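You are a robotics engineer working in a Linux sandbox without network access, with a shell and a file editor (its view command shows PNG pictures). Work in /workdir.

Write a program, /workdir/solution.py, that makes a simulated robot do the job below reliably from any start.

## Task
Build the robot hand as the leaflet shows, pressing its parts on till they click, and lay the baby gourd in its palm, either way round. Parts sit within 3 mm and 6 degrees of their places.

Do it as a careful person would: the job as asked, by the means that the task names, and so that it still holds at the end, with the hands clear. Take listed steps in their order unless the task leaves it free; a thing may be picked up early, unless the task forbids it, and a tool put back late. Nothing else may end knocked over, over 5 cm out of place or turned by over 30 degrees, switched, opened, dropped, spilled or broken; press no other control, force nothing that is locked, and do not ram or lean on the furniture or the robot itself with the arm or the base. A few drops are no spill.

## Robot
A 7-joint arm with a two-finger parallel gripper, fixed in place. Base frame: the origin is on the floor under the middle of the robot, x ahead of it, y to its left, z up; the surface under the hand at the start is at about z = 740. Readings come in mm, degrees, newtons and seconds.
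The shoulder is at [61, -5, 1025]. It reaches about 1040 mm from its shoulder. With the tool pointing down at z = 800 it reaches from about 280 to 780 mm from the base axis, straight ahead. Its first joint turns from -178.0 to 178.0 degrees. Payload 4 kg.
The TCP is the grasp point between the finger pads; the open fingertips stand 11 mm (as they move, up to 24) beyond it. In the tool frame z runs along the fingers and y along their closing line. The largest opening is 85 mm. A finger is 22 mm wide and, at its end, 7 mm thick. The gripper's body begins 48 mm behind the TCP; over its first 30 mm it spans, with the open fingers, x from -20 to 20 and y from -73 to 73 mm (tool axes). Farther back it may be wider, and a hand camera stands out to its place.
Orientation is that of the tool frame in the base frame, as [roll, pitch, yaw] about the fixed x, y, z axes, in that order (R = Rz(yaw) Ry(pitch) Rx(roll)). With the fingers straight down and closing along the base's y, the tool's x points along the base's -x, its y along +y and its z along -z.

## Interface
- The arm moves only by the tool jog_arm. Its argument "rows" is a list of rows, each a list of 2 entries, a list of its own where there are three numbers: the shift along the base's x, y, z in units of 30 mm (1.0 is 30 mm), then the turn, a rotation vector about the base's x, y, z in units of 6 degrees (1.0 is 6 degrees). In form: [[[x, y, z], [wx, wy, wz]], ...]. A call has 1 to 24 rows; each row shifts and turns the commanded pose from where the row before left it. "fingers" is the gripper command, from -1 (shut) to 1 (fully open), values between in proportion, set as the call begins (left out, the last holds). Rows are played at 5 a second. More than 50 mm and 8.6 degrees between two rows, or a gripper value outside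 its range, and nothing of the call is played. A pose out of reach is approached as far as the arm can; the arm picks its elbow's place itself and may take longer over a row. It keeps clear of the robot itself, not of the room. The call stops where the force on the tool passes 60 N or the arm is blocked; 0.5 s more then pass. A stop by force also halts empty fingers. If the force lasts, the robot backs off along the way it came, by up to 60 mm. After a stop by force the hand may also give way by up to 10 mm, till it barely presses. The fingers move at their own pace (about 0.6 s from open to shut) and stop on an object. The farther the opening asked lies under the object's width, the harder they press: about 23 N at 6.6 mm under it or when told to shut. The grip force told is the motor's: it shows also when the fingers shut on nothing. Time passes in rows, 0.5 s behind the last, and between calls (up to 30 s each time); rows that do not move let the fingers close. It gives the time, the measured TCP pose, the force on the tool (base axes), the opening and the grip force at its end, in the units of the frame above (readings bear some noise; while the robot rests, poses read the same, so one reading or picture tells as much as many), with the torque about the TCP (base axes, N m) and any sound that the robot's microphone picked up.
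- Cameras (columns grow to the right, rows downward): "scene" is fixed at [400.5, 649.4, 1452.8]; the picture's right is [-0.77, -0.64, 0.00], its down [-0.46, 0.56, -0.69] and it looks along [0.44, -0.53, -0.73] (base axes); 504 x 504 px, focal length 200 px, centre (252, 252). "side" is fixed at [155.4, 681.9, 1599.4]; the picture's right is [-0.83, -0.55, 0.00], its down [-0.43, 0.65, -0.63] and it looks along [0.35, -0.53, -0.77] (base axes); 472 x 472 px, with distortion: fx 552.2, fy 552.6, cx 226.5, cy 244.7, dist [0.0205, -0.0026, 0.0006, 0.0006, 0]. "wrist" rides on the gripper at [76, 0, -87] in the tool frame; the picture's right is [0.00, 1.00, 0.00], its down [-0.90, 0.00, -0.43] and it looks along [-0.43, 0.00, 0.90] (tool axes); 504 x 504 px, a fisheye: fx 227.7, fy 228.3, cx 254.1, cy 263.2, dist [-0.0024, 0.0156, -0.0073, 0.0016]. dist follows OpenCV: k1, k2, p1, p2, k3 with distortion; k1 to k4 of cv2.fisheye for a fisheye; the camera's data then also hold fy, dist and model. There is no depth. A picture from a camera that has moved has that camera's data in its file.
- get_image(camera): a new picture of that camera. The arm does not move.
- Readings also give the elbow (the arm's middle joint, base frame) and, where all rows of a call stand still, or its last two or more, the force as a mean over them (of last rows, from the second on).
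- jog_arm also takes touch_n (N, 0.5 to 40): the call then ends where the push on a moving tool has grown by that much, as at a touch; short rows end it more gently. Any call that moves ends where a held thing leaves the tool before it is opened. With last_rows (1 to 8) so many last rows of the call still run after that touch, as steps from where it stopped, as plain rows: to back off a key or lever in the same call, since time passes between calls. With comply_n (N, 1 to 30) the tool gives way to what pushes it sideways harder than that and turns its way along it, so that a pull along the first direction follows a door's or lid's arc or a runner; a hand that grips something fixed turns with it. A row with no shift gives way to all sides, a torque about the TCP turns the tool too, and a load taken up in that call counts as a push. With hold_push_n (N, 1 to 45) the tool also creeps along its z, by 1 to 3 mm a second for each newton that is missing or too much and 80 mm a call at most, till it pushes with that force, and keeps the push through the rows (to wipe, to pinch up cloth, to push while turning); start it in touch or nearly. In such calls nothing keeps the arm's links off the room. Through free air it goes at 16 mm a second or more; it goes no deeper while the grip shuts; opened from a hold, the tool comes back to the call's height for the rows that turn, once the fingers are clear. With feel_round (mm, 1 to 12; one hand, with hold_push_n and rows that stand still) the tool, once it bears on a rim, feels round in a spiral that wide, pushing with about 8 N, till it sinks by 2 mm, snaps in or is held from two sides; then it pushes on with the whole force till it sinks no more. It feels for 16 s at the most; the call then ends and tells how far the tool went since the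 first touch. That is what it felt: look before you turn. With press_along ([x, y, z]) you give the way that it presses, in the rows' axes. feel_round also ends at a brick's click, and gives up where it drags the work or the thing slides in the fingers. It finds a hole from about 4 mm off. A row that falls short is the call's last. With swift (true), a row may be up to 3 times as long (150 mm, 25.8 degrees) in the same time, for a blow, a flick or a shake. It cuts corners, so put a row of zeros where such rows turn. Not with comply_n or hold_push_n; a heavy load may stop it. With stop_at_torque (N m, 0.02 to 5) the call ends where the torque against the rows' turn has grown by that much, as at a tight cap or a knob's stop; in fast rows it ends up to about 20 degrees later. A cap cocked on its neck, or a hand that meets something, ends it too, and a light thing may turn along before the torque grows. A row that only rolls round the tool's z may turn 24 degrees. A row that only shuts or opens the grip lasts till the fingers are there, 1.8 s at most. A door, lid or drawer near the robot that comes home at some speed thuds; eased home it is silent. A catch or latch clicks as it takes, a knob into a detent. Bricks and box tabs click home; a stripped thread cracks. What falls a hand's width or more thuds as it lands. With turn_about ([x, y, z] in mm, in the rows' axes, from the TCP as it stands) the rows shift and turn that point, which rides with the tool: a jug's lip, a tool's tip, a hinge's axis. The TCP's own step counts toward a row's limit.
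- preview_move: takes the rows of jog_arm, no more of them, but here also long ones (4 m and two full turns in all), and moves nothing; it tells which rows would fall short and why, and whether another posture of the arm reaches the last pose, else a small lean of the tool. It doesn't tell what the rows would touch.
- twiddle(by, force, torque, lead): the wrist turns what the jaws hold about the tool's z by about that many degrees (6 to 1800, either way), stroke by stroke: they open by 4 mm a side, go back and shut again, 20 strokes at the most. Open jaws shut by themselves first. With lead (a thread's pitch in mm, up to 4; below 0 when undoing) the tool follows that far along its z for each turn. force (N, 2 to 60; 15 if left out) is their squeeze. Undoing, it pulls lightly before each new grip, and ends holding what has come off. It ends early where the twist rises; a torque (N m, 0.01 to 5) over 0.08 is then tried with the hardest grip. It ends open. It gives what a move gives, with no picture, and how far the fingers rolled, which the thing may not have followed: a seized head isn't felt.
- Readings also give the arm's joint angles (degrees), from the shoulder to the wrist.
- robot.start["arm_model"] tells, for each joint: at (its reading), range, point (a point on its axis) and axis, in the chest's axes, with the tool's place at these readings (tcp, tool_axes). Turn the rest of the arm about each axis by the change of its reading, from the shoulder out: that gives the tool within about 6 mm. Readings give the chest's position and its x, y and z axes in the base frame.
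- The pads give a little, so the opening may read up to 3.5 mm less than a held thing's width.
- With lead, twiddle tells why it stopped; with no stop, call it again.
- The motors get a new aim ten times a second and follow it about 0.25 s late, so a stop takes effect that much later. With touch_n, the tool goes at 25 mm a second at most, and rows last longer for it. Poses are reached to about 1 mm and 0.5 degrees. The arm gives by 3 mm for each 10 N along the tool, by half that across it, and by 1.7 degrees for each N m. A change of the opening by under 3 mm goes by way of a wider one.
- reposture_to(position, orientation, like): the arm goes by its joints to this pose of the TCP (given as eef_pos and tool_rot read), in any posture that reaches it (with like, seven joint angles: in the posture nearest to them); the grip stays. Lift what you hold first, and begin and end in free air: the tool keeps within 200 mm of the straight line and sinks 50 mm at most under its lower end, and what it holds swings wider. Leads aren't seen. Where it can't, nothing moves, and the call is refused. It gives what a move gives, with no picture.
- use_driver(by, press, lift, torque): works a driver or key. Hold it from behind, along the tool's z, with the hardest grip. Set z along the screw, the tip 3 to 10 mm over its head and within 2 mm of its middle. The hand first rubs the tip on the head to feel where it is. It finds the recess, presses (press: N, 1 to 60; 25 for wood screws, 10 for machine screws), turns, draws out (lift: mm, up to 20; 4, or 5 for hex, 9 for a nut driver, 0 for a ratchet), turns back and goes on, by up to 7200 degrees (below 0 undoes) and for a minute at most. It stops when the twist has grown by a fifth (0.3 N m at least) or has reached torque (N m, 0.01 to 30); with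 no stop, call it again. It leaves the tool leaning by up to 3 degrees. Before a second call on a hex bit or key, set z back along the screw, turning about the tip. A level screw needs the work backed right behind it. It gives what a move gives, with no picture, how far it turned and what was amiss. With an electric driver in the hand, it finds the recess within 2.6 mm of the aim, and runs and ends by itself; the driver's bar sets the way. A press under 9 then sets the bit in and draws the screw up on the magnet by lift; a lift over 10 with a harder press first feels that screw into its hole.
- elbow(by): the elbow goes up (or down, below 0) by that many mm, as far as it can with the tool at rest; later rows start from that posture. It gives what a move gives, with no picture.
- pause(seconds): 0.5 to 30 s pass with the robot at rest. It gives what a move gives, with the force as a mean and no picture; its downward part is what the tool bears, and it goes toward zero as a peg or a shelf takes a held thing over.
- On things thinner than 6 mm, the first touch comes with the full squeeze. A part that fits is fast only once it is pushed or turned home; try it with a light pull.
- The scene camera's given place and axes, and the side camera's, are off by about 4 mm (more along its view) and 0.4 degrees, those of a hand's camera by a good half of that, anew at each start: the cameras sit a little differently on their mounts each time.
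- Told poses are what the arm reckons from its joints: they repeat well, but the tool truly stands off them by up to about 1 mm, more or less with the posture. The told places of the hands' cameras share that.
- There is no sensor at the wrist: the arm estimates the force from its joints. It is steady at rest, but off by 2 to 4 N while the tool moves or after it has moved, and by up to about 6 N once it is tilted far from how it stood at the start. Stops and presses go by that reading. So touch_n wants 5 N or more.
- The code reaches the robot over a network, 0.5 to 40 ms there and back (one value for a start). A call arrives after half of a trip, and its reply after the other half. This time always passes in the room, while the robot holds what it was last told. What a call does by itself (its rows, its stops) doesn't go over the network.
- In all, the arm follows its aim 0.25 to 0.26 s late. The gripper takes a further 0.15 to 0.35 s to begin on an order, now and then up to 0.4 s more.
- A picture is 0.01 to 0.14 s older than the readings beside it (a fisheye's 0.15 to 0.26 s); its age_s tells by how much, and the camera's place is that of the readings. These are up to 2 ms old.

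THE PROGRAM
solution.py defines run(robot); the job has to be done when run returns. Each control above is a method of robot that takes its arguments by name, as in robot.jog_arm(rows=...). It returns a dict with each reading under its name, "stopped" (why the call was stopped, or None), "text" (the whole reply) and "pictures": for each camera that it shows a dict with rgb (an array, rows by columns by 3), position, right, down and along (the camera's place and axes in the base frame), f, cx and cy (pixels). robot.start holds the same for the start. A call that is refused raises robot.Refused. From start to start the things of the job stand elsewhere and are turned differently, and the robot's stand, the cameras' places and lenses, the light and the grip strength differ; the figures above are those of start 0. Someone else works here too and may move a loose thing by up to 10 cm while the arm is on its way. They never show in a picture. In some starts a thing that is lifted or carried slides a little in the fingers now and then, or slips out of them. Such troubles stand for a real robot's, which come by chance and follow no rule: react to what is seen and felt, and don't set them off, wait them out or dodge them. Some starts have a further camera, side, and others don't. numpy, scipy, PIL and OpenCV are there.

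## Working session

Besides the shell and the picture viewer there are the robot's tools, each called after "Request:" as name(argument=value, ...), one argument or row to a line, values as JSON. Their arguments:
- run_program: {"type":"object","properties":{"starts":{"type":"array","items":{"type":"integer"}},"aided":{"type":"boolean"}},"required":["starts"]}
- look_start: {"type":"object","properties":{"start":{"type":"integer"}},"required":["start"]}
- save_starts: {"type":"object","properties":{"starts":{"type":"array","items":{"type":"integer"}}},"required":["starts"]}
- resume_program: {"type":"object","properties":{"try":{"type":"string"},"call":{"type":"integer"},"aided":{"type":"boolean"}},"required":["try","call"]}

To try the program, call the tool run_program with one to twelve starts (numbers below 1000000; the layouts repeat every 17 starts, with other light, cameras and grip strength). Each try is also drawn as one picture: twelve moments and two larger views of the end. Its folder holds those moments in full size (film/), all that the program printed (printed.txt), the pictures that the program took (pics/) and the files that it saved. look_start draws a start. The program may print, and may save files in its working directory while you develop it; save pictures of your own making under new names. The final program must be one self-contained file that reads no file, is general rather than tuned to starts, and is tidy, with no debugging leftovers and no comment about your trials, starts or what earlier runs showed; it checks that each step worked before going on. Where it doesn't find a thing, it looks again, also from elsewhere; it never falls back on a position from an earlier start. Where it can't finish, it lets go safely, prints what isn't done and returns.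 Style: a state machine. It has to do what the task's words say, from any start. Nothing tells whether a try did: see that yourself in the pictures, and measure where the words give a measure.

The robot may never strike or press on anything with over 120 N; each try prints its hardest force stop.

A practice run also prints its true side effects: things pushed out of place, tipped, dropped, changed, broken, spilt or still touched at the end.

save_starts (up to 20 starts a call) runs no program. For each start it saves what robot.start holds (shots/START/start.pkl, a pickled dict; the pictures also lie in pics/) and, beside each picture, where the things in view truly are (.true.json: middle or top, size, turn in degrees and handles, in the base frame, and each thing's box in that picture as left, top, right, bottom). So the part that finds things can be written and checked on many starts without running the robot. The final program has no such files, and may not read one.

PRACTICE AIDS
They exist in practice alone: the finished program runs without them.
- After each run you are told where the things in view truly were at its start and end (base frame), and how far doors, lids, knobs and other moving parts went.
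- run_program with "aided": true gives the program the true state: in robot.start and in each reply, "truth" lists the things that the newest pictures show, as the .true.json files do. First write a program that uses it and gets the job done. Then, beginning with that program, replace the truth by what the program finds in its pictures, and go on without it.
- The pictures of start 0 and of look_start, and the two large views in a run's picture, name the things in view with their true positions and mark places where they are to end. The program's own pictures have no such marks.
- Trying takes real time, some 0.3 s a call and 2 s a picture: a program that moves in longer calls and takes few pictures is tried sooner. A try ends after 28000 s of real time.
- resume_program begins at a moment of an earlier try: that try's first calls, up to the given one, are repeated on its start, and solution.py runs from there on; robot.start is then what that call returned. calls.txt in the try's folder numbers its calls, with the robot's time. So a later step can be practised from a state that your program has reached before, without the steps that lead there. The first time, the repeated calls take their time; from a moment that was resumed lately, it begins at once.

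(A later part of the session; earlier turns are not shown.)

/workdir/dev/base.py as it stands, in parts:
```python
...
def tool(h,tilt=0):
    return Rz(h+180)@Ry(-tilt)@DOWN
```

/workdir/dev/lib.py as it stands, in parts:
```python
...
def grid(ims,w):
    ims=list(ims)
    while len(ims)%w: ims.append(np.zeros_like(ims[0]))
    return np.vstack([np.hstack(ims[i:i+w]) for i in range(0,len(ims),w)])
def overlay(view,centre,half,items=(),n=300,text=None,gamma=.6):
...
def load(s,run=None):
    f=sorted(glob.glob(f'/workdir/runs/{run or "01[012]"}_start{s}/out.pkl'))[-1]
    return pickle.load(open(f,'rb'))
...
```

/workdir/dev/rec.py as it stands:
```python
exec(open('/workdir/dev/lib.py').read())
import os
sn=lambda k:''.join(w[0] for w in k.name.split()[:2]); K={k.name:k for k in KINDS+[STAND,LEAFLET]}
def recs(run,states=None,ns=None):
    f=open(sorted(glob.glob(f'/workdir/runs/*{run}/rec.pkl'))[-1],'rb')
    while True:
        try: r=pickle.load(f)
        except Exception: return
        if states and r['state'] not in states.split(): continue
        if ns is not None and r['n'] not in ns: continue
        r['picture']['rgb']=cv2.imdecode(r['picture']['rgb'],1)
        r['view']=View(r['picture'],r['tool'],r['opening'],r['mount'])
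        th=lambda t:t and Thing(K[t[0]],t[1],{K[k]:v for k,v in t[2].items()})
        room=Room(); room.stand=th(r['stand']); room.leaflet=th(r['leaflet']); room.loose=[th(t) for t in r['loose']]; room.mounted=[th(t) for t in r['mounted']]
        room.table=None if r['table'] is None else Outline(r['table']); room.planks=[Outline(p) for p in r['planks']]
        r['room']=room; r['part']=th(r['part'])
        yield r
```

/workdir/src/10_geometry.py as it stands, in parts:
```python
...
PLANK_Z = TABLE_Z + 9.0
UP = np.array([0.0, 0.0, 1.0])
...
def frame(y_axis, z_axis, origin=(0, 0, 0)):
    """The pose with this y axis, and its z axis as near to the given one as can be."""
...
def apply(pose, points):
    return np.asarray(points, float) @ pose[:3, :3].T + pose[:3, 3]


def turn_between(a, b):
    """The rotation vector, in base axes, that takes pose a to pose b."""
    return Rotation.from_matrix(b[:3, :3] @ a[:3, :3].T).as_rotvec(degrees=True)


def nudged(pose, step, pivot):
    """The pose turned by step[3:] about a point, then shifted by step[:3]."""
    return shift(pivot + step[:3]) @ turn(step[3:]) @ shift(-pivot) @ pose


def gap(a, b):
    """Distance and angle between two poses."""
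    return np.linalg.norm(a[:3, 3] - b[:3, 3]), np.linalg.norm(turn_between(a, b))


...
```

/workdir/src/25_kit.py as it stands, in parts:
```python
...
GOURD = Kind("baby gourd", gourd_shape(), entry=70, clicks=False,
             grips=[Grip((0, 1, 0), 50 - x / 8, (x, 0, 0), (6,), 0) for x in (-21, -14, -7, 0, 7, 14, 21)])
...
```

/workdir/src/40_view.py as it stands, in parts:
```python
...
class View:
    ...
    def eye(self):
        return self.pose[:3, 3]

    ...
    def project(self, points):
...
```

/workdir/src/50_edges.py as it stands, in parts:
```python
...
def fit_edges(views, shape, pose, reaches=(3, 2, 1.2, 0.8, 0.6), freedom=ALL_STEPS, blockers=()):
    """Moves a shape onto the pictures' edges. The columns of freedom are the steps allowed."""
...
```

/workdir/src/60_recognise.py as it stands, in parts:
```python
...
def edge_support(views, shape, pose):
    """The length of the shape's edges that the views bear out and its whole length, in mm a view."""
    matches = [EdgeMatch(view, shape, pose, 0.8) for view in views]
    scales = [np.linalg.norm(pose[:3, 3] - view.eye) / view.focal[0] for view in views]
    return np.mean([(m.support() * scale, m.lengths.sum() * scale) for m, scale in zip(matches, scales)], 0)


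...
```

```bash
cd /workdir; short(){ sed -E 's/ J \[[^]]*\]//; s/the tool went since the first touch/went/; s/stopped in row/stop/; s/ real=.*//; s/^ +//' | cut -c1-210; }; echo ==2; grep -n 'hold_push' runs/013_start2/log.txt | tail -9 | short; echo; awk '/^make_plan \[6 /{f=1} f' runs/013_start2/log.txt | head -24 | short; echo ==15;  grep 'hold_push' runs/013_start15/log.txt | short; grep -B12 -A18 'left the tool' runs/013_start15/log.txt | short | grep -v pic
```

```text
==2
478:      #349 3 {'hold_push_n': 14} 576.4 [488.8, 72.4, 869.3] [179.6, 0.0, 0.1] F [-1.3, -2.3, 0.0] w 30.0 went: [-0.5, 0.0, -5.7] heard: snap stop 3: it sank and bears again, or is held from two sides; the c
531:      #387 3 {'hold_push_n': 14} 638.2 [589.3, 93.9, 870.1] [180.0, -0.1, 0.1] F [0.7, 1.8, 1.7] w 24.2 went: [0.0, -0.2, -0.8] heard: snap stop 3: it sank and bears again, or is held from two sides; the co
558:      #405 3 {'hold_push_n': 14} 663.0 [589.7, 50.0, 870.3] [-179.9, 0.5, 0.0] F [0.3, 0.4, -0.2] w 24.2 went: [0.1, -0.2, -0.6] heard: snap stop 3: it sank and bears again, or is held from two sides; the c
588:      #426 3 {'hold_push_n': 14} 695.7 [589.4, 6.0, 873.5] [-179.8, 0.4, 0.1] F [-2.1, 0.4, 1.8] w 24.2 went: [-0.1, -0.2, -0.8] heard: snap stop 3: it sank and bears again, or is held from two sides; the c
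598:      #434 3 {'hold_push_n': 14} 705.3 [589.3, 5.9, 873.7] [-179.9, 0.4, 0.1] F [-1.0, -0.6, 0.7] w 24.2 went: [-0.1, -0.4, -0.5] heard: snap stop 3: it sank and bears again, or is held from two sides; the 
606:      #440 3 {'hold_push_n': 14} 712.4 [589.5, 5.9, 874.1] [-179.8, 0.4, 0.1] F [-1.6, -0.7, -0.6] w 24.2 went: [0.0, -0.4, -0.7] heard: snap stop 3: it sank and bears again, or is held from two sides; the 
615:      #447 3 {'hold_push_n': 14} 720.8 [589.3, 6.0, 874.0] [-179.7, 0.3, 0.1] F [-1.1, 1.1, -0.1] w 24.2 went: [-0.3, -0.3, -0.7] heard: snap stop 3: it sank and bears again, or is held from two sides; the 
622:      #452 3 {'hold_push_n': 14} 727.0 [589.4, 6.1, 873.7] [-179.9, 0.5, 0.0] F [-1.5, 1.1, -0.1] w 24.2 went: [-0.2, 0.0, -0.7] heard: snap stop 3: it sank and bears again, or is held from two sides; the c
629:      #457 3 {'hold_push_n': 14} 733.1 [589.3, 6.0, 873.8] [-179.9, 0.5, 0.0] F [-1.1, 0.2, -0.2] w 24.2 went: [0.0, -0.1, -0.7] heard: snap stop 3: it sank and bears again, or is held from two sides; the c

make_plan [6 left] t=673.6
-> FINAL axis [1 0 0] holdcost 0.0 tilt 0 skew 0 open 38 cost 0.0 target [591.3   6.  841. ] tilt 0
pick [6 left] t=673.6
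#415 13 {'fingers': -0.11} 677.2 [341.8, 370.3, 818.6] [179.9, -0.3, 136.1] F [-1.3, -0.1, -0.6] w 37.4
#416 pic 130
#417 12 {'touch_n': 9} 680.2 [341.9, 370.6, 768.2] [179.9, 0.3, 136.1] F [-1.1, 0.3, -0.4] w 37.4
#418 5 {'fingers': -1.0} 682.3 [341.9, 370.6, 768.3] [179.9, 0.2, 136.1] F [-1.6, 0.3, -0.3] w 24.2
#419 3  683.4 [341.7, 370.0, 803.3] [-179.7, 0.2, 136.2] F [-0.8, -0.7, -1.6] w 24.2
present [6 left] t=683.4
#420 24  688.8 [589.4, 6.0, 892.3] [179.9, 0.1, 0.1] F [-0.1, 1.2, 0.3] w 24.2
#421 pic 131
press [6 left] t=688.8
#422 4 {'touch_n': 9} 690.1 [589.8, 6.1, 880.7] [179.9, 0.1, 0.1] F [-0.7, -0.4, 0.4] w 24.2
#423 3  691.2 [588.5, 6.2, 880.0] [179.9, 0.2, -0.4] F [-1.8, 0.3, -0.4] w 24.2
#424 3  692.4 [589.0, 5.5, 879.9] [179.9, 0.2, 0.1] F [-1.3, 0.7, -0.9] w 24.2
#425 3  693.5 [589.7, 6.2, 880.9] [179.9, 0.2, 0.1] F [-1.1, -0.2, -1.4] w 24.2
#426 3 {'hold_push_n': 14} 695.7 [589.4, 6.0, 873.5] [-179.8, 0.4, 0.1] F [-2.1, 0.4, 1.8] w 24.2 went: [-0.1, -0.2, -0.8] heard: snap stop 3: it sank and bears again, or is held from two sides; the commanded p
#427 3  696.8 [589.8, 6.1, 892.5] [-179.7, 0.5, 0.0] F [-1.3, 1.4, -0.6] w 24.2 heard: pop
present [6 left] t=696.8
#428 5  698.3 [589.0, 5.8, 891.8] [179.9, 0.3, 0.1] F [0.9, 0.6, 0.1] w 24.2
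#429 pic 132
press [6 left] t=698.3
#430 4 {'touch_n': 9} 699.7 [589.8, 6.5, 879.7] [179.9, 0.3, 0.1] F [-0.9, 0.0, -0.1] w 24.2
#431 3  700.8 [588.8, 5.9, 880.9] [179.9, -0.4, -0.4] F [-0.4, 1.2, 0.0] w 24.2
==15
#73 3 {'hold_push_n': 14} 124.2 [590.6, -100.8, 797.8] [180.0, 0.3, -0.4] F [-1.1, -1.2, 0.3] w 18.0 went: [-0.4, -0.1, -0.6] heard: snap stop 3: it sank and bears again, or is held from two sides; the commande
#94 3 {'hold_push_n': 14} 154.6 [590.4, -100.1, 821.6] [-179.5, 0.1, 89.8] F [-1.9, 1.0, -0.1] w 12.0 went: [-0.2, 0.5, -0.8] heard: snap stop 3: it sank and bears again, or is held from two sides; the commande
#150 3 {'hold_push_n': 14} 242.8 [589.9, -100.7, 822.8] [179.9, 0.3, 89.4] F [-1.7, 0.8, 1.1] w 43.9 went: [-1.2, 0.3, -7.7] stop 3: it sank and bears again, or is held from two sides; the commanded pose i
#186 3 {'hold_push_n': 14} 298.0 [542.1, -78.6, 820.4] [180.0, -0.1, 0.3] F [-2.4, -0.6, 0.1] w 30.0 went: [-0.2, -0.1, -0.8] heard: snap stop 3: it sank and bears again, or is held from two sides; the commande
#207 3 {'hold_push_n': 14} 327.5 [638.1, -56.7, 820.4] [180.0, -0.2, -0.4] F [-0.8, 0.6, 0.9] w 24.0 went: [-0.4, 0.4, -5.9] heard: snap stop 3: it sank and bears again, or is held from two sides; the commanded
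#231 3 {'hold_push_n': 14} 361.8 [638.0, -100.8, 820.4] [-179.8, -0.4, -0.2] F [-2.3, 0.5, -0.6] w 24.0 went: [-0.4, 0.2, -0.6] heard: snap stop 3: it sank and bears again, or is held from two sides; the comman
#251 3 {'hold_push_n': 14} 390.5 [638.6, -144.8, 821.0] [-179.9, -0.2, -0.1] F [-2.7, 0.1, 0.8] w 24.0 went: [0.2, 0.3, -0.8] heard: snap stop 3: it sank and bears again, or is held from two sides; the commande
#287 3 {'hold_push_n': 14} 461.2 [542.1, -78.3, 845.1] [-179.9, 1.1, -0.4] F [-9.4, 0.6, 6.8] w 30.0 went: [0.9, 0.2, -0.8] heard: snap, pop
#324 3 {'hold_push_n': 14} 517.8 [639.9, -56.6, 844.7] [179.8, -0.1, -0.2] F [-2.4, 0.8, -0.1] w 24.0 went: [-0.4, 0.3, -0.8] heard: snap stop 3: it sank and bears again, or is held from two sides; the commande
#345 3 {'hold_push_n': 14} 560.5 [640.4, -100.2, 859.7] [179.5, 0.3, -0.4] F [-4.5, -3.3, 7.5] w 24.0 went: [-0.3, 0.6, 0.0]
#353 3 {'hold_push_n': 14} 575.3 [636.0, -100.7, 857.9] [179.7, -4.3, -0.2] F [-0.8, -1.2, 0.8] w 24.0 went: [-3.9, 0.3, -1.2] heard: snap stop 3: it sank and bears again, or is held from two sides; the command
#361 3 {'hold_push_n': 14} 600.5 [637.5, -101.0, 855.7] [-179.4, -1.6, -0.4] F [1.7, -2.5, 6.5] w 24.0 went: [-1.9, 0.0, -0.9]
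#369 3 {'hold_push_n': 14} 613.9 [638.0, -100.9, 855.0] [179.9, -1.5, -0.2] F [-2.4, 1.3, -0.4] w 24.0 went: [-0.6, 0.0, 0.0] stop 3: it sank and bears again, or is held from two sides; the commanded pose i
#377 3 {'hold_push_n': 14} 627.5 [637.9, -100.7, 855.0] [179.3, -1.5, -0.4] F [-3.7, 0.2, 0.3] w 24.0 went: [-0.8, 0.3, -0.1] stop 3: it sank and bears again, or is held from two sides; the commanded pose i
#385 3 {'hold_push_n': 14} 636.8 [637.9, -100.6, 854.8] [179.5, -1.6, -0.2] F [-3.0, 1.0, 0.3] w 24.0 went: [-1.0, 0.5, -1.0] heard: snap stop 3: it sank and bears again, or is held from two sides; the commande
#120 8 {'fingers': 1.0} 195.8 [587.2, -164.7, 850.2] [179.8, -0.2, -84.2] F [-0.8, 0.7, -0.1] w 85.2
-> palm pad [ 559.5 -320.6  760.1] yaw 39.3 tilt 0.0 [('pp', 4300, 0), ('pc', 3220, 1), ('pp', 2394, 38), ('pp', 2269, 50), ('pp', 2182, 125)] loose 18
make_plan [18 left] t=195.8
-> FINAL axis [0 1 0] holdcost 0.0 tilt 0 skew 0 open 58 cost 0.0 target [ 590.3 -100.9  796. ] tilt 0
#122 10 {'fingers': 0.36} 199.0 [559.5, -320.8, 825.0] [-180.0, 0.1, -140.5] F [-1.1, 1.3, -0.8] w 58.1
#124 11 {'touch_n': 9} 201.8 [559.5, -320.2, 775.9] [-179.9, 0.1, -140.9] F [-2.4, 0.8, -0.2] w 58.1
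#125 5 {'fingers': -1.0} 203.7 [559.6, -320.3, 776.3] [-179.8, 0.2, -140.9] F [-2.5, 1.6, 0.0] w 43.9
#126 3  204.8 [559.9, -320.2, 811.3] [-179.8, 0.2, -140.9] F [-2.0, 0.2, -1.5] w 43.9
present [18 left] t=204.8
#127 24  207.6 [560.5, -250.8, 841.9] [-180.0, -0.3, -78.8] F [-1.4, 0.6, -0.4] w 0.0 stop 11: the held thing left the tool; the commanded pose is now the measured on
recover [18 left] t=207.6
#128 7  209.5 [559.4, -252.6, 881.8] [179.9, -0.4, -78.9] F [-1.3, 1.2, -0.3] w 0.0
inspect [18 left] t=209.5
#129 5 {'fingers': 1.0} 211.0 [517.6, -243.0, 850.1] [-179.9, -0.1, -95.6] F [-2.7, 2.0, 0.3] w 84.7
#131 6 {'fingers': 1.0} 212.8 [638.4, -185.3, 850.9] [179.8, 0.2, -84.1] F [-2.2, 0.2, 0.4] w 84.7
#133 6 {'fingers': 1.0} 214.6 [554.6, -103.0, 851.1] [-179.8, -0.2, -110.7] F [-1.0, 0.6, 0.7] w 84.7
-> palm pad [ 559.7 -286.2  760.1] yaw 68.9 tilt 0.0 [('pp', 4334, 0), ('pc', 3041, 0), ('pp', 2402, 51), ('pp', 2314, 38), ('pc', 1882, 40)] loose 18
choose [18 left] t=214.6
inspect [18 left] t=214.6
#135 5 {'fingers': 1.0} 216.9 [525.9, -177.6, 849.4] [179.9, 0.1, -119.6] F [-0.2, 1.0, 0.6] w 84.7
#137 6 {'fingers': 1.0} 218.8 [665.0, -172.3, 850.3] [180.0, 0.0, -113.1] F [-0.6, -0.3, -2.2] w 84.7
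#139 6 {'fingers': 1.0} 220.6 [607.7, -309.7, 850.3] [-179.8, 0.0, -126.7] F [-1.5, -0.3, -1.3] w 84.7
--
make_plan [12 left] t=470.9
-> FINAL axis [1 0 0] holdcost 0.0 tilt 0 skew 0 open 38 cost 1.2 target [638.4 -57.  816. ] tilt 0
#297 24 {'fingers': -0.11} 476.9 [736.1, 100.0, 818.0] [-179.8, 0.4, -160.6] F [-1.3, 0.2, -1.7] w 37.9
#298 2 {'fingers': -0.11} 477.8 [736.1, 99.7, 818.0] [-179.8, 0.4, -160.4] F [-1.0, 0.0, -1.3] w 37.9
#300 11 {'touch_n': 9} 480.5 [735.0, 99.6, 768.0] [-179.8, -0.1, -160.4] F [-1.8, 0.0, 1.1] w 37.9
#301 3  481.6 [735.2, 99.4, 769.2] [179.7, 0.0, -160.4] F [-0.8, 0.4, -0.3] w 37.9
#302 3  482.7 [735.9, 99.9, 768.2] [-179.8, -0.1, -160.9] F [-1.2, -1.2, -0.5] w 37.9
#303 5 {'fingers': -1.0} 484.6 [736.0, 100.0, 768.4] [-179.8, -0.1, -160.9] F [-0.8, -1.3, 0.0] w 24.0
#304 3  485.7 [736.1, 99.7, 803.5] [-179.8, -0.1, -161.0] F [-1.9, 1.3, -0.2] w 0.0
recover [12 left] t=485.7
#305 7  486.6 [736.3, 100.3, 807.1] [-179.8, 0.0, -160.9] F [-1.6, 1.0, 0.5] w 0.0 stop 2: the held thing left the tool; the commanded pose is now the measured one
inspect [12 left] t=486.6
#306 9 {'fingers': 1.0} 488.9 [714.8, 104.4, 823.3] [-179.8, 0.0, -116.5] F [-1.1, 1.3, 1.1] w 84.7
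#308 8 {'fingers': 1.0} 491.1 [688.8, 256.1, 824.0] [179.7, -0.2, -74.6] F [-1.6, 1.0, -2.0] w 84.7
#310 9 {'fingers': 1.0} 493.5 [748.7, 115.4, 825.0] [-179.7, 0.0, -23.7] F [-1.1, 0.7, -0.8] w 84.7
-> finger lower link [739.9 103.2 755.9] yaw 109.8 tilt 0.0 [('fl', 871, 0), ('fl', 814, 180), ('fl', 697, 90), ('fl', 691, 90), ('fl', 502, 126)] loose 12
make_plan [12 left] t=493.5
-> FINAL axis [1 0 0] holdcost 0.0 tilt 0 skew 0 open 38 cost 1.2 target [638.4 -57.  816. ] tilt 0
#312 21 {'fingers': -0.11} 498.7 [741.2, 104.7, 819.2] [179.9, 0.0, -160.1] F [-0.3, 0.8, -0.5] w 38.4
#314 12 {'touch_n': 9} 501.7 [740.0, 103.4, 768.3] [179.9, 0.0, -160.0] F [-0.8, 0.6, 1.1] w 38.4
#315 5 {'fingers': -1.0} 503.6 [740.0, 103.4, 768.4] [179.9, 0.0, -160.0] F [-0.5, 0.8, 1.1] w 24.0
#316 3  504.7 [740.2, 103.4, 804.1] [179.9, 0.0, -160.0] F [-0.9, 2.4, -1.6] w 24.0
present [12 left] t=504.7
#317 24  510.1 [640.5, -57.5, 867.9] [179.8, 0.0, -0.2] F [-0.8, 1.2, -0.3] w 24.0
```

```bash
cd /workdir && awk '/^choose \[6 /{f=1} f' runs/013_start10/log.txt | grep -E '\->' | head -12 | cut -c1-170; echo; grep -E '^survey|^recover' runs/013_start*/log.txt | cut -c1-80;  python3 - <<'E'
exec(open('/workdir/dev/rec.py').read())
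ims=[]
for run,sl in (('013_start2',slice(0,16)),('013_start15',slice(0,12))):
  for r in list(recs(run,'present'))[sl]:
    k=r['part'].kind; p=r['tool']@r['held']; ims.append(overlay(r['view'],apply(p,k.shape.centre),k.shape.radius+16,[(k.shape,p)],n=180,text=str(r['n'])))
cv2.imwrite('/tmp/a.png',grid(ims,7))
E
```

```text
   -> finger upper link [708.3 263.7 753. ] yaw -74.3 tilt 108.4 [('fu', 931, 0), ('fu', 678, 92), ('fu', 623, 90), ('fu', 566, 131), ('fu', 547, 109)] loose 6
   -> FETCH axis [1 0 0] holdcost 0.0 tilt 2 skew 14 open 54 cost 1.7 target [560.  145.  762.1] tilt 6
   -> finger upper link [560.3 161.1 761.4] yaw -0.3 tilt 107.5 [('fu', 999, 0), ('fu', 727, 178), ('fu', 702, 91), ('fu', 656, 129), ('fu', 645, 89)] loose 6
   -> FETCH axis [1 0 0] holdcost 0.0 tilt 3 skew 0 open 38 cost 0.0 target [560.  145.  762.1] tilt 6
   -> finger upper link [559.5 161.1 761.4] yaw 0.1 tilt 107.7 [('fu', 1011, 0), ('fu', 742, 179), ('fu', 698, 92), ('fu', 692, 90), ('fu', 599, 108)] loose 6
   -> FETCH axis [1 0 0] holdcost 0.0 tilt 2 skew 0 open 38 cost 0.0 target [560.  145.  762.1] tilt 6
   -> finger upper link [560.9 161.2 761.4] yaw -0.5 tilt 109.0 [('fu', 1104, 0), ('fu', 754, 178), ('fu', 731, 91), ('fu', 699, 91), ('fu', 675, 131)] loose 6
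   -> FETCH axis [1 0 0] holdcost 0.0 tilt 1 skew 0 open 38 cost 0.0 target [560.  145.  762.1] tilt 6
   -> finger upper link [559.9 160.8 761.5] yaw -0.7 tilt 107.3 [('fu', 977, 0), ('fu', 703, 92), ('fu', 703, 178), ('fu', 646, 89), ('fu', 642, 128)] loose 6
   -> FETCH axis [1 0 0] holdcost 0.0 tilt 4 skew 0 open 38 cost 0.0 target [560.  145.  762.1] tilt 6
   -> finger upper link [560.  160.8 761.8] yaw 1.0 tilt 109.0 [('fu', 1027, 0), ('fu', 746, 91), ('fu', 737, 179), ('fu', 712, 91), ('fu', 664, 179)] loose 6
   -> FETCH axis [1 0 0] holdcost 0.0 tilt 1 skew 0 open 38 cost 0.0 target [560.  145.  762.1] tilt 6

runs/013_start1/log.txt:survey [20 left] t=35.5 real=25 cpu=3
runs/013_start10/log.txt:survey [20 left] t=33.7 real=25 cpu=3
runs/013_start11/log.txt:survey [20 left] t=38.0 real=28 cpu=3
runs/013_start14/log.txt:survey [20 left] t=35.2 real=27 cpu=3
runs/013_start15/log.txt:survey [20 left] t=36.1 real=25 cpu=3
runs/013_start15/log.txt:recover [18 left] t=207.6 real=203 cpu=30
runs/013_start15/log.txt:recover [12 left] t=485.7 real=407 cpu=40
runs/013_start16/log.txt:survey [20 left] t=39.5 real=27 cpu=3
runs/013_start2/log.txt:survey [20 left] t=36.9 real=26 cpu=3
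runs/013_start3/log.txt:survey [20 left] t=36.8 real=26 cpu=3
```

View /tmp/a.png

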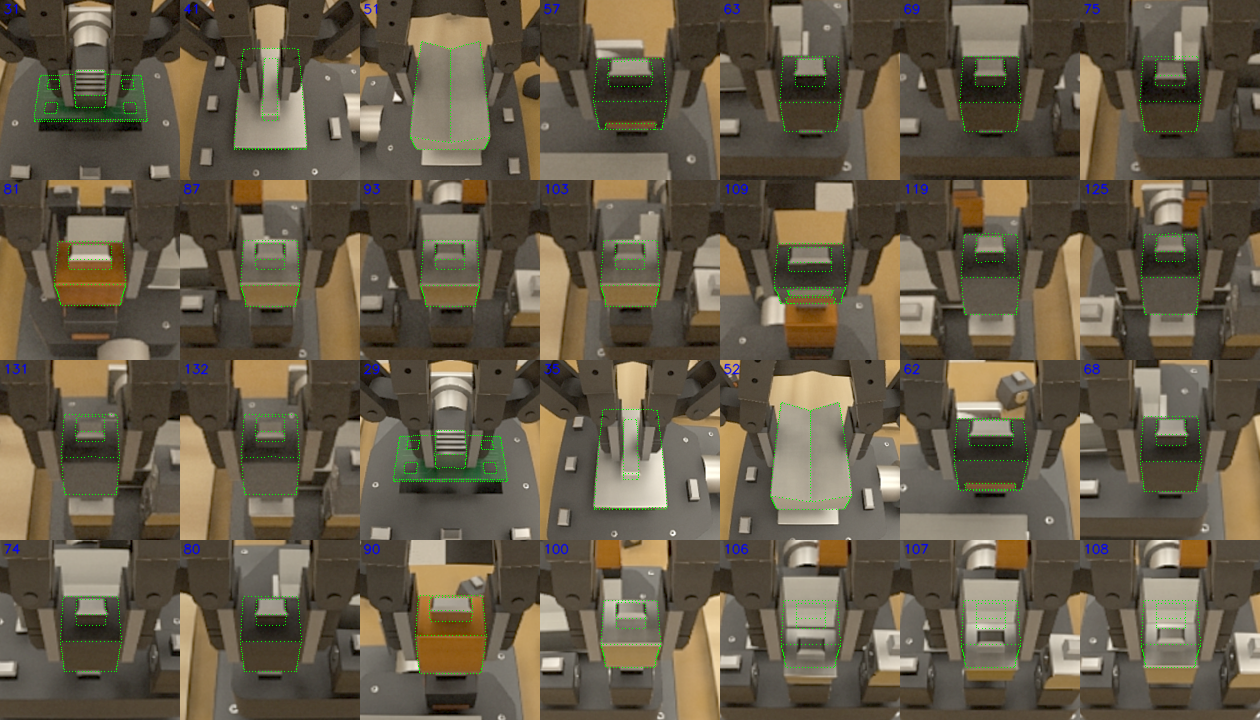

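```bash
cd /workdir && export OMP_NUM_THREADS=1 OPENBLAS_NUM_THREADS=1 && cat > dev/t16.py <<'E'
exec(open('/workdir/dev/rec.py').read())
def fit_held(view, shape, pose):
    axes=view.tool[:3,:3]
    freedom = np.kron(np.eye(2), axes)[:, [0, 2, 4]]
    pivot = apply(pose, shape.centre)
    def score(p):
        b,w=edge_support([view],shape,p); return b/max(w,1)*np.sqrt(w)
    fits=[fit_edges([view],shape,nudged(pose,np.hstack([-drop*UP,pitch*axes[:,1]]),pivot),(1.5,1,0.7,0.5),freedom) for drop in (0,3,6,9,12,15) for pitch in (0,-10,10,-20,20,-30,30)]
    sc=[score(p) for p in fits]; i=int(np.argmax(sc))
    def rep(p):
        d=(apply(p,shape.centre)-pivot)@axes; return f'x{d[0]:5.1f} z{d[2]:5.1f} p{turn_between(pose,p)@axes[:,1]:5.1f}'
    b,w=edge_support([view],shape,fits[0]); b0,w0=edge_support([view],shape,pose)
    odd=gap(fits[i],pose)[0]>2 or gap(fits[i],pose)[1]>4
    return odd,f'{b0/w0:.2f} {b/w:.2f} '+rep(fits[0])+f' | {sc[i]/sc[0]:.2f} '+rep(fits[i])
for run in sys.argv[1:]:
    n=0
    for r in recs(run,'present'):
        k=r['part'].kind; odd,t=fit_held(r['view'],k.shape,r['tool']@r['held']); n+=1
        if odd: print(run[-2:],r['n'],sn(k),t)
E
(python3 dev/t16.py 012_start0 012_start5 013_start1 013_start2 013_start3 > /tmp/a.txt &  python3 dev/t16.py 013_start10 013_start11 013_start14 013_start15 013_start16 > /tmp/b.txt; wait); cat /tmp/a.txt /tmp/b.txt
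```

```text
t0 31 db 0.53 0.56 x  0.2 z -0.9 p -1.8 | 1.07 x  1.3 z -2.3 p-11.6
t0 37 pc 0.55 0.61 x  0.3 z -1.2 p -0.0 | 1.02 x  0.1 z -2.5 p -4.2
t0 55 fm 0.44 0.53 x  1.2 z -0.6 p  1.3 | 1.05 x -1.5 z  1.8 p -1.7
t0 61 fm 0.53 0.51 x  0.4 z -0.5 p  0.2 | 1.20 x -1.6 z  1.5 p -1.2
t0 83 fl 0.59 0.69 x  1.1 z -1.2 p -0.4 | 1.01 x  1.8 z -2.2 p -1.1
t0 93 fl 0.57 0.72 x  2.0 z -2.7 p -0.8 | 1.00 x  2.0 z -2.7 p -0.8
t0 99 fl 0.50 0.55 x -0.2 z  0.4 p  1.7 | 1.09 x  2.3 z -3.0 p -1.3
t0 115 fu 0.57 0.61 x -1.1 z  1.4 p -0.4 | 1.02 x -1.4 z  1.9 p -0.1
t0 127 fu 0.59 0.61 x -1.2 z  1.7 p  0.1 | 1.00 x -2.3 z  3.5 p  1.2
t0 157 bg 0.22 0.28 x -0.2 z  2.6 p  3.9 | 1.37 x -1.6 z  3.4 p-22.7
t5 29 db 0.35 0.49 x -0.2 z -1.2 p -1.2 | 1.06 x  3.7 z 11.0 p-19.2
t5 39 pc 0.54 0.60 x  0.5 z -1.3 p  0.5 | 1.04 x  0.7 z -3.8 p -8.3
t5 55 tm 0.31 0.55 x -2.7 z  3.0 p  1.3 | 1.00 x -2.7 z  3.0 p  1.3
t5 61 fm 0.50 0.53 x  0.7 z -0.0 p  2.7 | 1.17 x -2.1 z  2.2 p -1.2
t5 73 fm 0.47 0.44 x  1.1 z -0.8 p  1.3 | 1.24 x -1.5 z  1.4 p -1.6
t5 89 fl 0.54 0.66 x  2.3 z -3.3 p -1.7 | 1.01 x  2.1 z -2.9 p -1.8
t5 95 fl 0.53 0.64 x  2.2 z -2.9 p -0.4 | 1.00 x  2.2 z -2.9 p -0.4
t5 101 fl 0.38 0.49 x  0.9 z -2.0 p -1.7 | 1.06 x  2.5 z -3.4 p  6.1
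t5 119 fu 0.54 0.68 x -1.6 z  1.6 p -0.3 | 1.00 x -1.6 z  1.6 p -0.3
t5 143 ft 0.51 0.82 x -0.5 z -0.1 p -0.9 | 1.01 x  0.1 z -0.9 p -4.7
t5 159 bg 0.18 0.23 x -0.7 z  0.0 p -1.8 | 1.77 x -1.1 z  6.5 p-22.7
t1 33 db 0.45 0.47 x  0.6 z -1.5 p -1.1 | 1.23 x  0.3 z -1.1 p  7.1
t1 39 pc 0.45 0.52 x  0.5 z -1.7 p -0.4 | 1.14 x  0.1 z -5.0 p-10.9
t1 62 tm 0.36 0.64 x -2.4 z  2.5 p  1.8 | 1.00 x -2.4 z  2.5 p  1.8
t1 72 fm 0.53 0.63 x -1.8 z  2.1 p  0.2 | 1.00 x -1.8 z  2.1 p  0.2
t1 88 fm 0.29 0.68 x -1.7 z  0.9 p -0.5 | 1.00 x -1.7 z  0.9 p -0.5
t1 94 tl 0.32 0.70 x -2.2 z  1.8 p  1.4 | 1.00 x -2.2 z  1.8 p  1.4
t1 110 fl 0.41 0.55 x  2.7 z -2.6 p  2.2 | 1.10 x -0.6 z  1.8 p  6.2
t1 116 fl 0.50 0.61 x  1.1 z -2.1 p -1.5 | 1.00 x  1.1 z -2.1 p -1.5
t1 136 fu 0.39 0.73 x -1.3 z  0.7 p -0.4 | 1.00 x -1.6 z  1.1 p -0.2
t1 165 tt 0.67 0.80 x -0.7 z  1.2 p -1.2 | 1.01 x -0.7 z  0.9 p-22.9
t1 171 ft 0.52 0.91 x -0.6 z -0.0 p -1.7 | 1.00 x  0.5 z -1.2 p -4.5
t1 193 bg 0.18 0.26 x -1.2 z  1.5 p  0.5 | 1.38 x -1.0 z -1.5 p-14.2
t2 31 db 0.40 0.51 x -0.2 z -0.9 p -2.8 | 1.01 x  2.7 z 11.6 p-12.5
t2 41 pc 0.55 0.62 x  0.1 z -1.0 p  0.5 | 1.03 x -0.4 z -4.3 p -9.6
t2 57 tm 0.36 0.55 x -1.9 z  2.3 p  2.6 | 1.01 x -1.6 z  2.7 p  4.2
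t2 75 fm 0.20 0.62 x -0.4 z  2.6 p  0.9 | 1.01 x -0.9 z  3.5 p  1.1
t2 87 fl 0.51 0.70 x  2.3 z -3.4 p -0.1 | 1.00 x  2.3 z -3.4 p -0.1
t2 93 fl 0.52 0.67 x  2.0 z -2.6 p -0.1 | 1.00 x  2.0 z -2.6 p -0.1
t2 103 fl 0.61 0.70 x  1.5 z -2.3 p -1.1 | 1.00 x  1.5 z -2.3 p -1.1
t2 131 fu 0.15 0.33 x  0.5 z  1.6 p  4.4 | 1.64 x  0.1 z  3.4 p -1.2
t2 133 fu 0.16 0.35 x  0.3 z  1.6 p  4.1 | 1.61 x  0.4 z  2.9 p -1.7
t2 134 fu 0.17 0.32 x  0.9 z  0.7 p  3.5 | 1.69 x -0.3 z  5.3 p  2.4
t2 137 fu 0.18 0.33 x  0.8 z  0.8 p  3.4 | 1.60 x  0.4 z  2.9 p -1.8
t3 38 pc 0.47 0.61 x  0.5 z -2.7 p -1.6 | 1.05 x  0.7 z -5.4 p-10.1
t3 50 tm 0.51 0.63 x -1.7 z  2.3 p  0.6 | 1.01 x  7.8 z -9.2 p-29.5
t3 56 fm 0.41 0.49 x  0.3 z -0.2 p  1.9 | 1.07 x -2.2 z  1.9 p -1.3
t3 62 fm 0.39 0.53 x  2.5 z -3.2 p  2.1 | 1.06 x  0.1 z  0.9 p  4.4
t3 84 fl 0.46 0.68 x  2.4 z -3.6 p -0.5 | 1.00 x  2.4 z -3.6 p -0.5
t3 90 fl 0.31 0.58 x  1.0 z -1.1 p  3.4 | 1.01 x -0.8 z  1.0 p  7.0
t3 108 fl 0.54 0.55 x -0.2 z  0.6 p  0.3 | 1.20 x  2.1 z -2.6 p -2.1
t3 144 fu 0.29 0.58 x -2.0 z  1.5 p -0.1 | 1.00 x -2.0 z  1.5 p -0.1
t3 160 ft 0.43 0.66 x -0.2 z -0.7 p  0.8 | 1.27 x -0.5 z -0.7 p -5.0
t3 166 ft 0.31 0.71 x -0.6 z -0.9 p  4.4 | 1.00 x -0.6 z -0.9 p  4.4
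t3 178 bg 0.14 0.23 x  0.8 z  2.7 p -0.7 | 1.33 x  2.4 z  1.1 p-12.5
10 34 db 0.45 0.46 x  1.4 z -2.2 p -2.0 | 1.21 x  2.5 z -2.2 p-18.6
10 40 pc 0.49 0.58 x  0.7 z -1.5 p  0.6 | 1.05 x  0.4 z -4.7 p -9.6
10 52 tm 0.53 0.57 x -1.2 z  1.7 p  1.4 | 1.00 x -1.5 z  2.3 p  1.7
10 58 fm 0.41 0.44 x  1.7 z -1.6 p  1.6 | 1.19 x -1.9 z  1.9 p -0.8
10 74 fm 0.37 0.54 x -2.0 z  1.8 p  0.1 | 1.00 x -2.0 z  1.8 p  0.1
10 90 fl 0.42 0.53 x  2.1 z -2.4 p  1.1 | 1.05 x -1.8 z  2.9 p  6.0
10 96 fl 0.44 0.55 x  2.4 z -1.5 p  3.1 | 1.00 x  2.4 z -1.5 p  3.1
10 102 fl 0.42 0.61 x  2.0 z -2.5 p -1.6 | 1.03 x  2.7 z -3.3 p -1.9
11 55 tm 0.42 0.58 x -1.9 z  2.1 p  1.0 | 1.00 x -1.9 z  2.1 p  1.0
11 61 fm 0.37 0.66 x -2.6 z  2.6 p  0.4 | 1.00 x -2.6 z  2.6 p  0.4
11 67 fm 0.36 0.57 x -1.6 z  0.8 p -1.3 | 1.02 x -1.5 z  0.6 p -1.8
11 81 fm 0.43 0.66 x -2.4 z  2.4 p  0.4 | 1.00 x -2.4 z  2.4 p  0.4
11 87 tl 0.53 0.62 x -1.7 z  2.1 p  1.2 | 1.08 x -2.3 z  2.9 p  0.9
11 93 fl 0.42 0.60 x  3.4 z -4.4 p -0.2 | 1.00 x  3.4 z -4.4 p -0.2
11 99 fl 0.46 0.57 x  2.6 z -3.0 p  1.0 | 1.00 x  2.6 z -3.0 p  1.0
11 109 fl 0.41 0.62 x  1.5 z -3.1 p -1.4 | 1.00 x  1.5 z -3.1 p -1.4
11 153 ft 0.61 0.67 x  0.6 z -0.9 p  1.5 | 1.20 x  0.2 z -0.8 p -4.9
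11 159 ft 0.63 0.74 x -0.4 z  0.1 p -0.9 | 1.06 x  0.2 z -0.6 p -5.8
11 165 ft 0.48 0.72 x -2.3 z  2.3 p  0.0 | 1.12 x -0.5 z  0.0 p-22.8
11 171 bg 0.17 0.20 x -0.3 z -1.6 p  0.6 | 1.76 x -2.0 z  5.4 p-27.4
14 30 db 0.45 0.48 x  0.2 z -0.9 p -1.1 | 1.07 x  0.3 z -1.1 p  5.9
14 40 pc 0.48 0.49 x -0.1 z -0.2 p -0.5 | 1.05 x -0.0 z -2.3 p -9.0
14 56 tm 0.45 0.48 x -0.7 z  1.4 p  1.6 | 1.18 x  7.0 z -7.9 p-28.5
14 74 fm 0.31 0.49 x  1.1 z -1.3 p  2.3 | 1.07 x -0.4 z  1.3 p  4.1
14 80 tl 0.47 0.56 x -1.3 z  2.1 p  2.8 | 1.00 x -1.3 z  2.1 p  2.8
14 86 fl 0.56 0.55 x -0.2 z  0.4 p  1.1 | 1.20 x -1.1 z  3.3 p  4.9
14 98 fl 0.58 0.59 x -0.1 z  0.1 p  0.8 | 1.04 x  1.6 z -2.0 p -1.2
14 122 fu 0.42 0.58 x -1.9 z  2.0 p  0.4 | 1.00 x -2.1 z  2.5 p  0.6
14 140 ft 0.43 0.44 x -0.5 z  0.7 p  0.7 | 1.19 x -1.3 z -0.3 p 33.6
14 152 bg 0.20 0.27 x  1.4 z  2.3 p -1.3 | 1.00 x  1.4 z  2.3 p -1.3
15 29 db 0.51 0.58 x -0.1 z -0.5 p -1.9 | 1.05 x -0.3 z -0.4 p  5.3
15 35 pc 0.53 0.58 x -0.1 z -1.0 p -0.3 | 1.16 x -0.5 z -4.7 p-12.8
15 62 tm 0.54 0.54 x -0.7 z  1.2 p  1.1 | 1.05 x  7.0 z -7.6 p-28.0
15 68 fm 0.60 0.60 x  0.5 z  0.1 p  1.1 | 1.13 x -1.4 z  1.8 p -0.9
15 80 fm 0.57 0.63 x -1.1 z  1.2 p -1.1 | 1.00 x -1.2 z  1.4 p -1.0
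15 100 fl 0.61 0.60 x -0.3 z  0.2 p  0.2 | 1.11 x  1.8 z -2.3 p -1.8
15 106 fl 0.19 0.23 x -0.5 z  0.4 p -2.4 | 3.53 x  2.5 z 13.4 p-17.5
15 107 fl 0.17 0.22 x -0.5 z  1.7 p  0.1 | 3.55 x  1.3 z 14.2 p -6.9
15 108 fl 0.25 0.41 x  0.4 z -0.3 p  2.3 | 1.96 x  0.3 z 16.2 p  0.9
15 109 fl 0.20 0.31 x -0.9 z -0.3 p -4.8 | 2.62 x -0.8 z 14.1 p  1.4
15 110 fl 0.23 0.36 x -2.2 z  1.9 p -5.4 | 2.25 x  0.0 z 11.8 p  0.0
15 111 fl 0.25 0.38 x -2.6 z  2.2 p -5.5 | 2.07 x -0.4 z 12.5 p  0.8
15 112 fl 0.25 0.39 x -2.9 z  2.6 p -5.5 | 1.98 x -0.5 z 12.5 p  0.9
16 29 db 0.30 0.59 x -1.0 z  0.1 p -1.5 | 1.06 x -2.5 z  3.0 p-18.7
16 47 tm 0.51 0.69 x -2.2 z  2.6 p  0.3 | 1.01 x -2.4 z  2.9 p  0.5
16 53 fm 0.59 0.67 x -1.5 z  1.5 p -0.6 | 1.00 x -1.5 z  1.5 p -0.6
16 85 fl 0.58 0.54 x  0.4 z -0.6 p  0.7 | 1.19 x  1.4 z -1.8 p -2.4
16 101 fl 0.48 0.62 x  1.7 z -1.6 p  2.8 | 1.11 x  2.5 z -2.3 p -1.0
16 151 ft 0.66 0.73 x -1.4 z  1.7 p -0.1 | 1.11 x  0.4 z -0.8 p-22.8
16 161 ft 0.35 0.62 x  1.0 z -1.8 p  1.2 | 1.38 x  0.2 z -1.3 p -4.6
16 167 bg 0.20 0.25 x -0.0 z  1.5 p  0.7 | 1.29 x  0.9 z  2.6 p -9.4
```

```bash
cd /workdir && python3 - <<'E'
import json,glob
for s in range(17):
    for f in glob.glob(f'shots/{s}/pics/000_scene.true.json'):
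        j=json.load(open(f)); j=j['things'] if isinstance(j,dict) else j
        for t in j:
            if 'gourd' in t['name']: print(s,t['centre'],t['size'],t['yaw'],t['tilt'],t['foot_top_z'])
E
tail -3 runs/012_start0/calls.txt | cut -c1-100
cat > solution.py <<'E'
def run(robot):
    r=robot.get_image(camera='wrist'); t=r['truth']; t=t['things'] if isinstance(t,dict) else t
    print([(x['name'][-10:],x['tilt']) for x in t],[x for x in t if 'gourd' in x['name']])
E
```

```text
0 [448.0, -166.0, 772.0] [158.0, 52.0, 49.0] -90.0 3 [744.0, 801.0]
1 [548.0, -216.0, 772.0] [158.0, 52.0, 49.0] -90.0 3 [744.0, 801.0]
2 [383.0, -155.0, 763.0] [158.0, 52.0, 49.0] -102.0 2 [735.0, 791.0]
3 [314.0, -257.0, 763.0] [158.0, 52.0, 49.0] 75.0 2 [735.0, 791.0]
4 [448.0, -316.0, 772.0] [158.0, 52.0, 49.0] -90.0 3 [744.0, 801.0]
5 [681.0, 274.0, 767.0] [158.0, 52.0, 49.0] -134.0 3 [739.0, 795.0]
6 [502.0, -120.0, 772.0] [158.0, 52.0, 49.0] -104.0 3 [744.0, 801.0]
7 [420.0, -209.0, 763.0] [158.0, 52.0, 49.0] 73.0 18 [729.0, 797.0]
8 [435.0, -353.0, 772.0] [158.0, 52.0, 49.0] -92.0 3 [744.0, 801.0]
9 [548.0, -266.0, 772.0] [158.0, 52.0, 49.0] -90.0 3 [744.0, 801.0]
10 [395.0, -191.0, 763.0] [158.0, 52.0, 49.0] 102.0 2 [735.0, 791.0]
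11 [683.0, -119.0, 763.0] [158.0, 52.0, 49.0] -67.0 2 [735.0, 791.0]
12 [409.0, 118.0, 763.0] [158.0, 52.0, 49.0] -40.0 2 [735.0, 791.0]
13 [378.0, -626.0, 763.0] [158.0, 52.0, 49.0] -136.0 2 [735.0, 791.0]
14 [367.0, -205.0, 763.0] [158.0, 52.0, 49.0] -93.0 2 [735.0, 791.0]
15 [388.0, -328.0, 763.0] [158.0, 52.0, 49.0] -132.0 17 [728.0, 798.0]
16 [448.0, 34.0, 772.0] [158.0, 52.0, 49.0] -90.0 3 [744.0, 801.0]
523 834.2 s get_image
524 836.0 s jog_arm
525 836.0 s get_image
```

Request:
resume_program(
  try="012_start0",
  call=524,
  aided=true,
)

```text
start 0: the program ran to its end; ended at 836 s after 1 calls; force stops 0; side effects: none; picture: runs/014_start0/film.png
truly, at the start (base frame, mm): robot hand stand middle [514.0, 60.0, 772.0], turned -91.0 degrees; palm pad middle [423.0, -465.0, 751.0], turned 159.0 degrees; baby gourd middle [448.0, -166.0, 772.0], turned -90.0 degrees; driver board middle [554.0, -135.0, 757.0], turned -32.0 degrees; palm cover middle [354.0, -60.0, 749.0], turned 107.0 degrees; finger motor middle [491.0, 505.0, 756.0], turned -151.0 degrees; finger lower link middle [487.0, 187.0, 765.0], turned -142.0 degrees; finger upper link middle [362.0, 276.0, 755.0], turned -76.0 degrees; finger tip middle [643.0, 271.0, 756.0], turned 94.0 degrees; finger motor middle [350.0, 57.0, 756.0], turned 139.0 degrees; finger lower link middle [769.0, 341.0, 756.0], turned -15.0 degrees; finger upper link middle [342.0, 109.0, 755.0], turned -8.0 degrees; finger tip middle [548.0, 313.0, 765.0], turned -91.0 degrees; finger motor middle [711.0, -74.0, 756.0], turned -149.0 degrees; finger lower link middle [348.0, 389.0, 756.0], turned 68.0 degrees; finger upper link middle [361.0, 183.0, 755.0], turned -175.0 degrees
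truly, at the end (base frame, mm): robot hand stand middle [514.0, 60.0, 772.0], turned -91.0 degrees; palm pad middle [536.0, 59.0, 807.0], turned -92.0 degrees; baby gourd middle [538.0, 49.0, 835.0], turned -91.0 degrees; driver board middle [536.0, 59.0, 779.0], turned 89.0 degrees; palm cover middle [536.0, 59.0, 797.0], turned -91.0 degrees; finger motor middle [583.0, 14.0, 808.0], turned 89.0 degrees; finger lower link middle [587.0, 102.0, 833.0], turned -91.0 degrees; finger upper link middle [585.0, 14.0, 857.0], turned -91.0 degrees; finger tip middle [582.0, 102.0, 881.0], turned -91.0 degrees; finger motor middle [584.0, 58.0, 808.0], turned 89.0 degrees; finger lower link middle [586.0, 58.0, 833.0], turned -92.0 degrees; finger upper link middle [585.0, 58.0, 857.0], turned -92.0 degrees; finger tip middle [581.0, 58.0, 881.0], turned -91.0 degrees; finger motor middle [585.0, 102.0, 808.0], turned -91.0 degrees; finger lower link middle [585.0, 14.0, 833.0], turned -91.0 degrees; finger upper link middle [586.0, 102.0, 857.0], turned -92.0 degrees
[('hand stand', 0), ('palm pad', 0), ('baby gourd', 23), ('iver board', 0), ('palm cover', 0), ('nger motor', 0), ('lower link', 0), ('upper link', 0), ('finger tip', 0), ('nger motor', 0), ('lower link', 0), ('upper link', 0), ('finger tip', 0), ('nger motor', 0), ('lower link', 0), ('upper link', 0)] [{'name': 'baby gourd', 'centre': [538.0, 49.0, 835.0], 'size': [158.0, 52.0, 49.0], 'yaw': -91.0, 'tilt': 23, 'foot_top_z': [798.0, 872.0]}]
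```

```bash
cd /workdir && python3 - <<'E'
exec(open('/workdir/dev/rec.py').read())
ims=[]
for run in ('012_start0','013_start1'):
    rs=[r for r in recs(run,'inspect pick present finish') if r['part'].kind is GOURD]
    P=[r for r in rs if r['state']=='pick'][0]['part'].pose; print(P[:3,3],P[:3,0])
    F=frame(P[:3,1],UP,[*P[:2,3],PLANK_Z+2])
    for r in [rs[0],rs[1],rs[-1]]:
        a,b=np.meshgrid(np.linspace(-100,100,400),np.linspace(50,-50,200))
        im=cv2.remap(r['view'].rgb[...,::-1].copy(),r['view'].project(apply(F,np.dstack([a,b,0*a]))).astype(np.float32),None,cv2.INTER_CUBIC); ims.append((255*(im/255.)**.6).astype(np.uint8))
    for r in rs[:3]: ims.append(cv2.resize(overlay(r['view'],P[:3,3],100,[(GOURD.shape,P)],n=400),(400,400)))
cv2.imwrite('/tmp/a.png',np.vstack([np.hstack(ims[i:i+3]) for i in (0,6,3)]))
E
```

```text
[ 448.67 -155.82  773.13] [-0.01 -1.   -0.04]
[ 547.2  -205.39  773.04] [-0.   -1.   -0.04]
```

View /tmp/a.png

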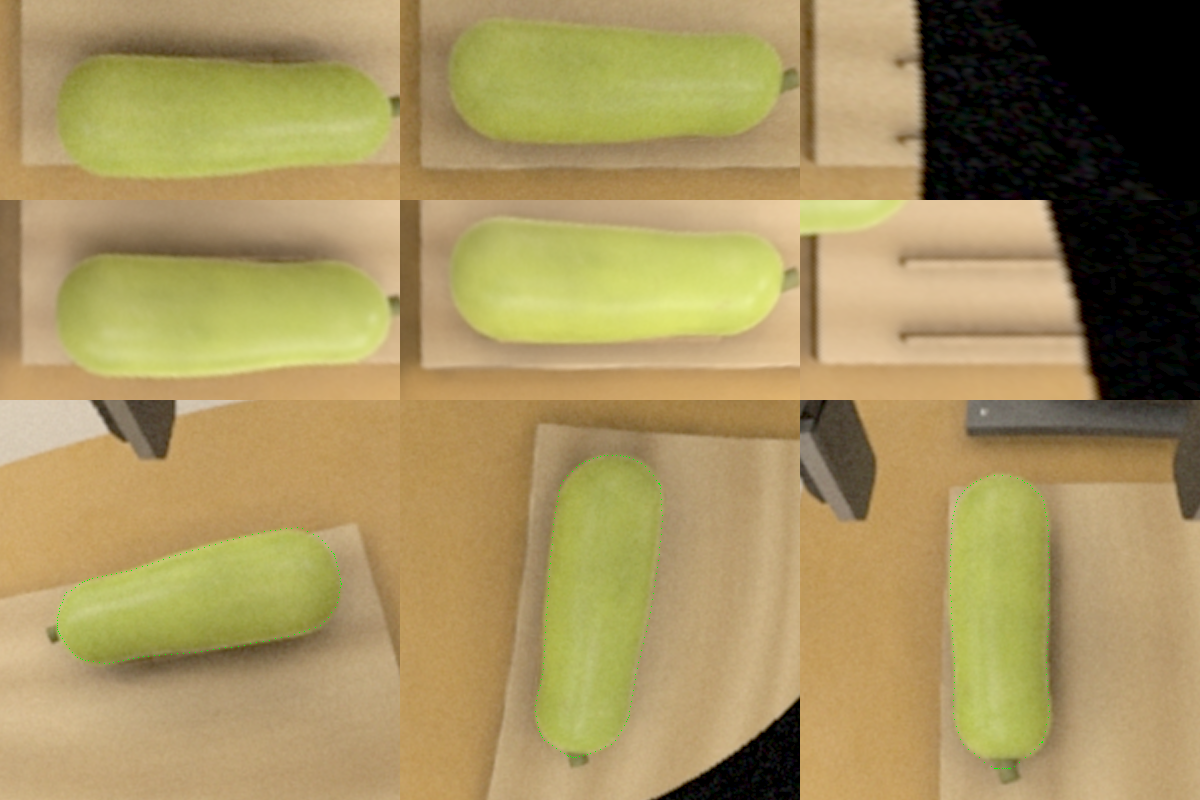

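```bash
cd /workdir && grep -il pad runs/00[4-8]*/solution.py; grep -n -i -B1 -A12 'pad' runs/008_start0/solution.py | tail -50 | cut -c1-200; grep -n -i 'pad' runs/00[5-8]*/printed.txt | cut -c1-220 | tail -22
```

```text
runs/004_start0/solution.py
```

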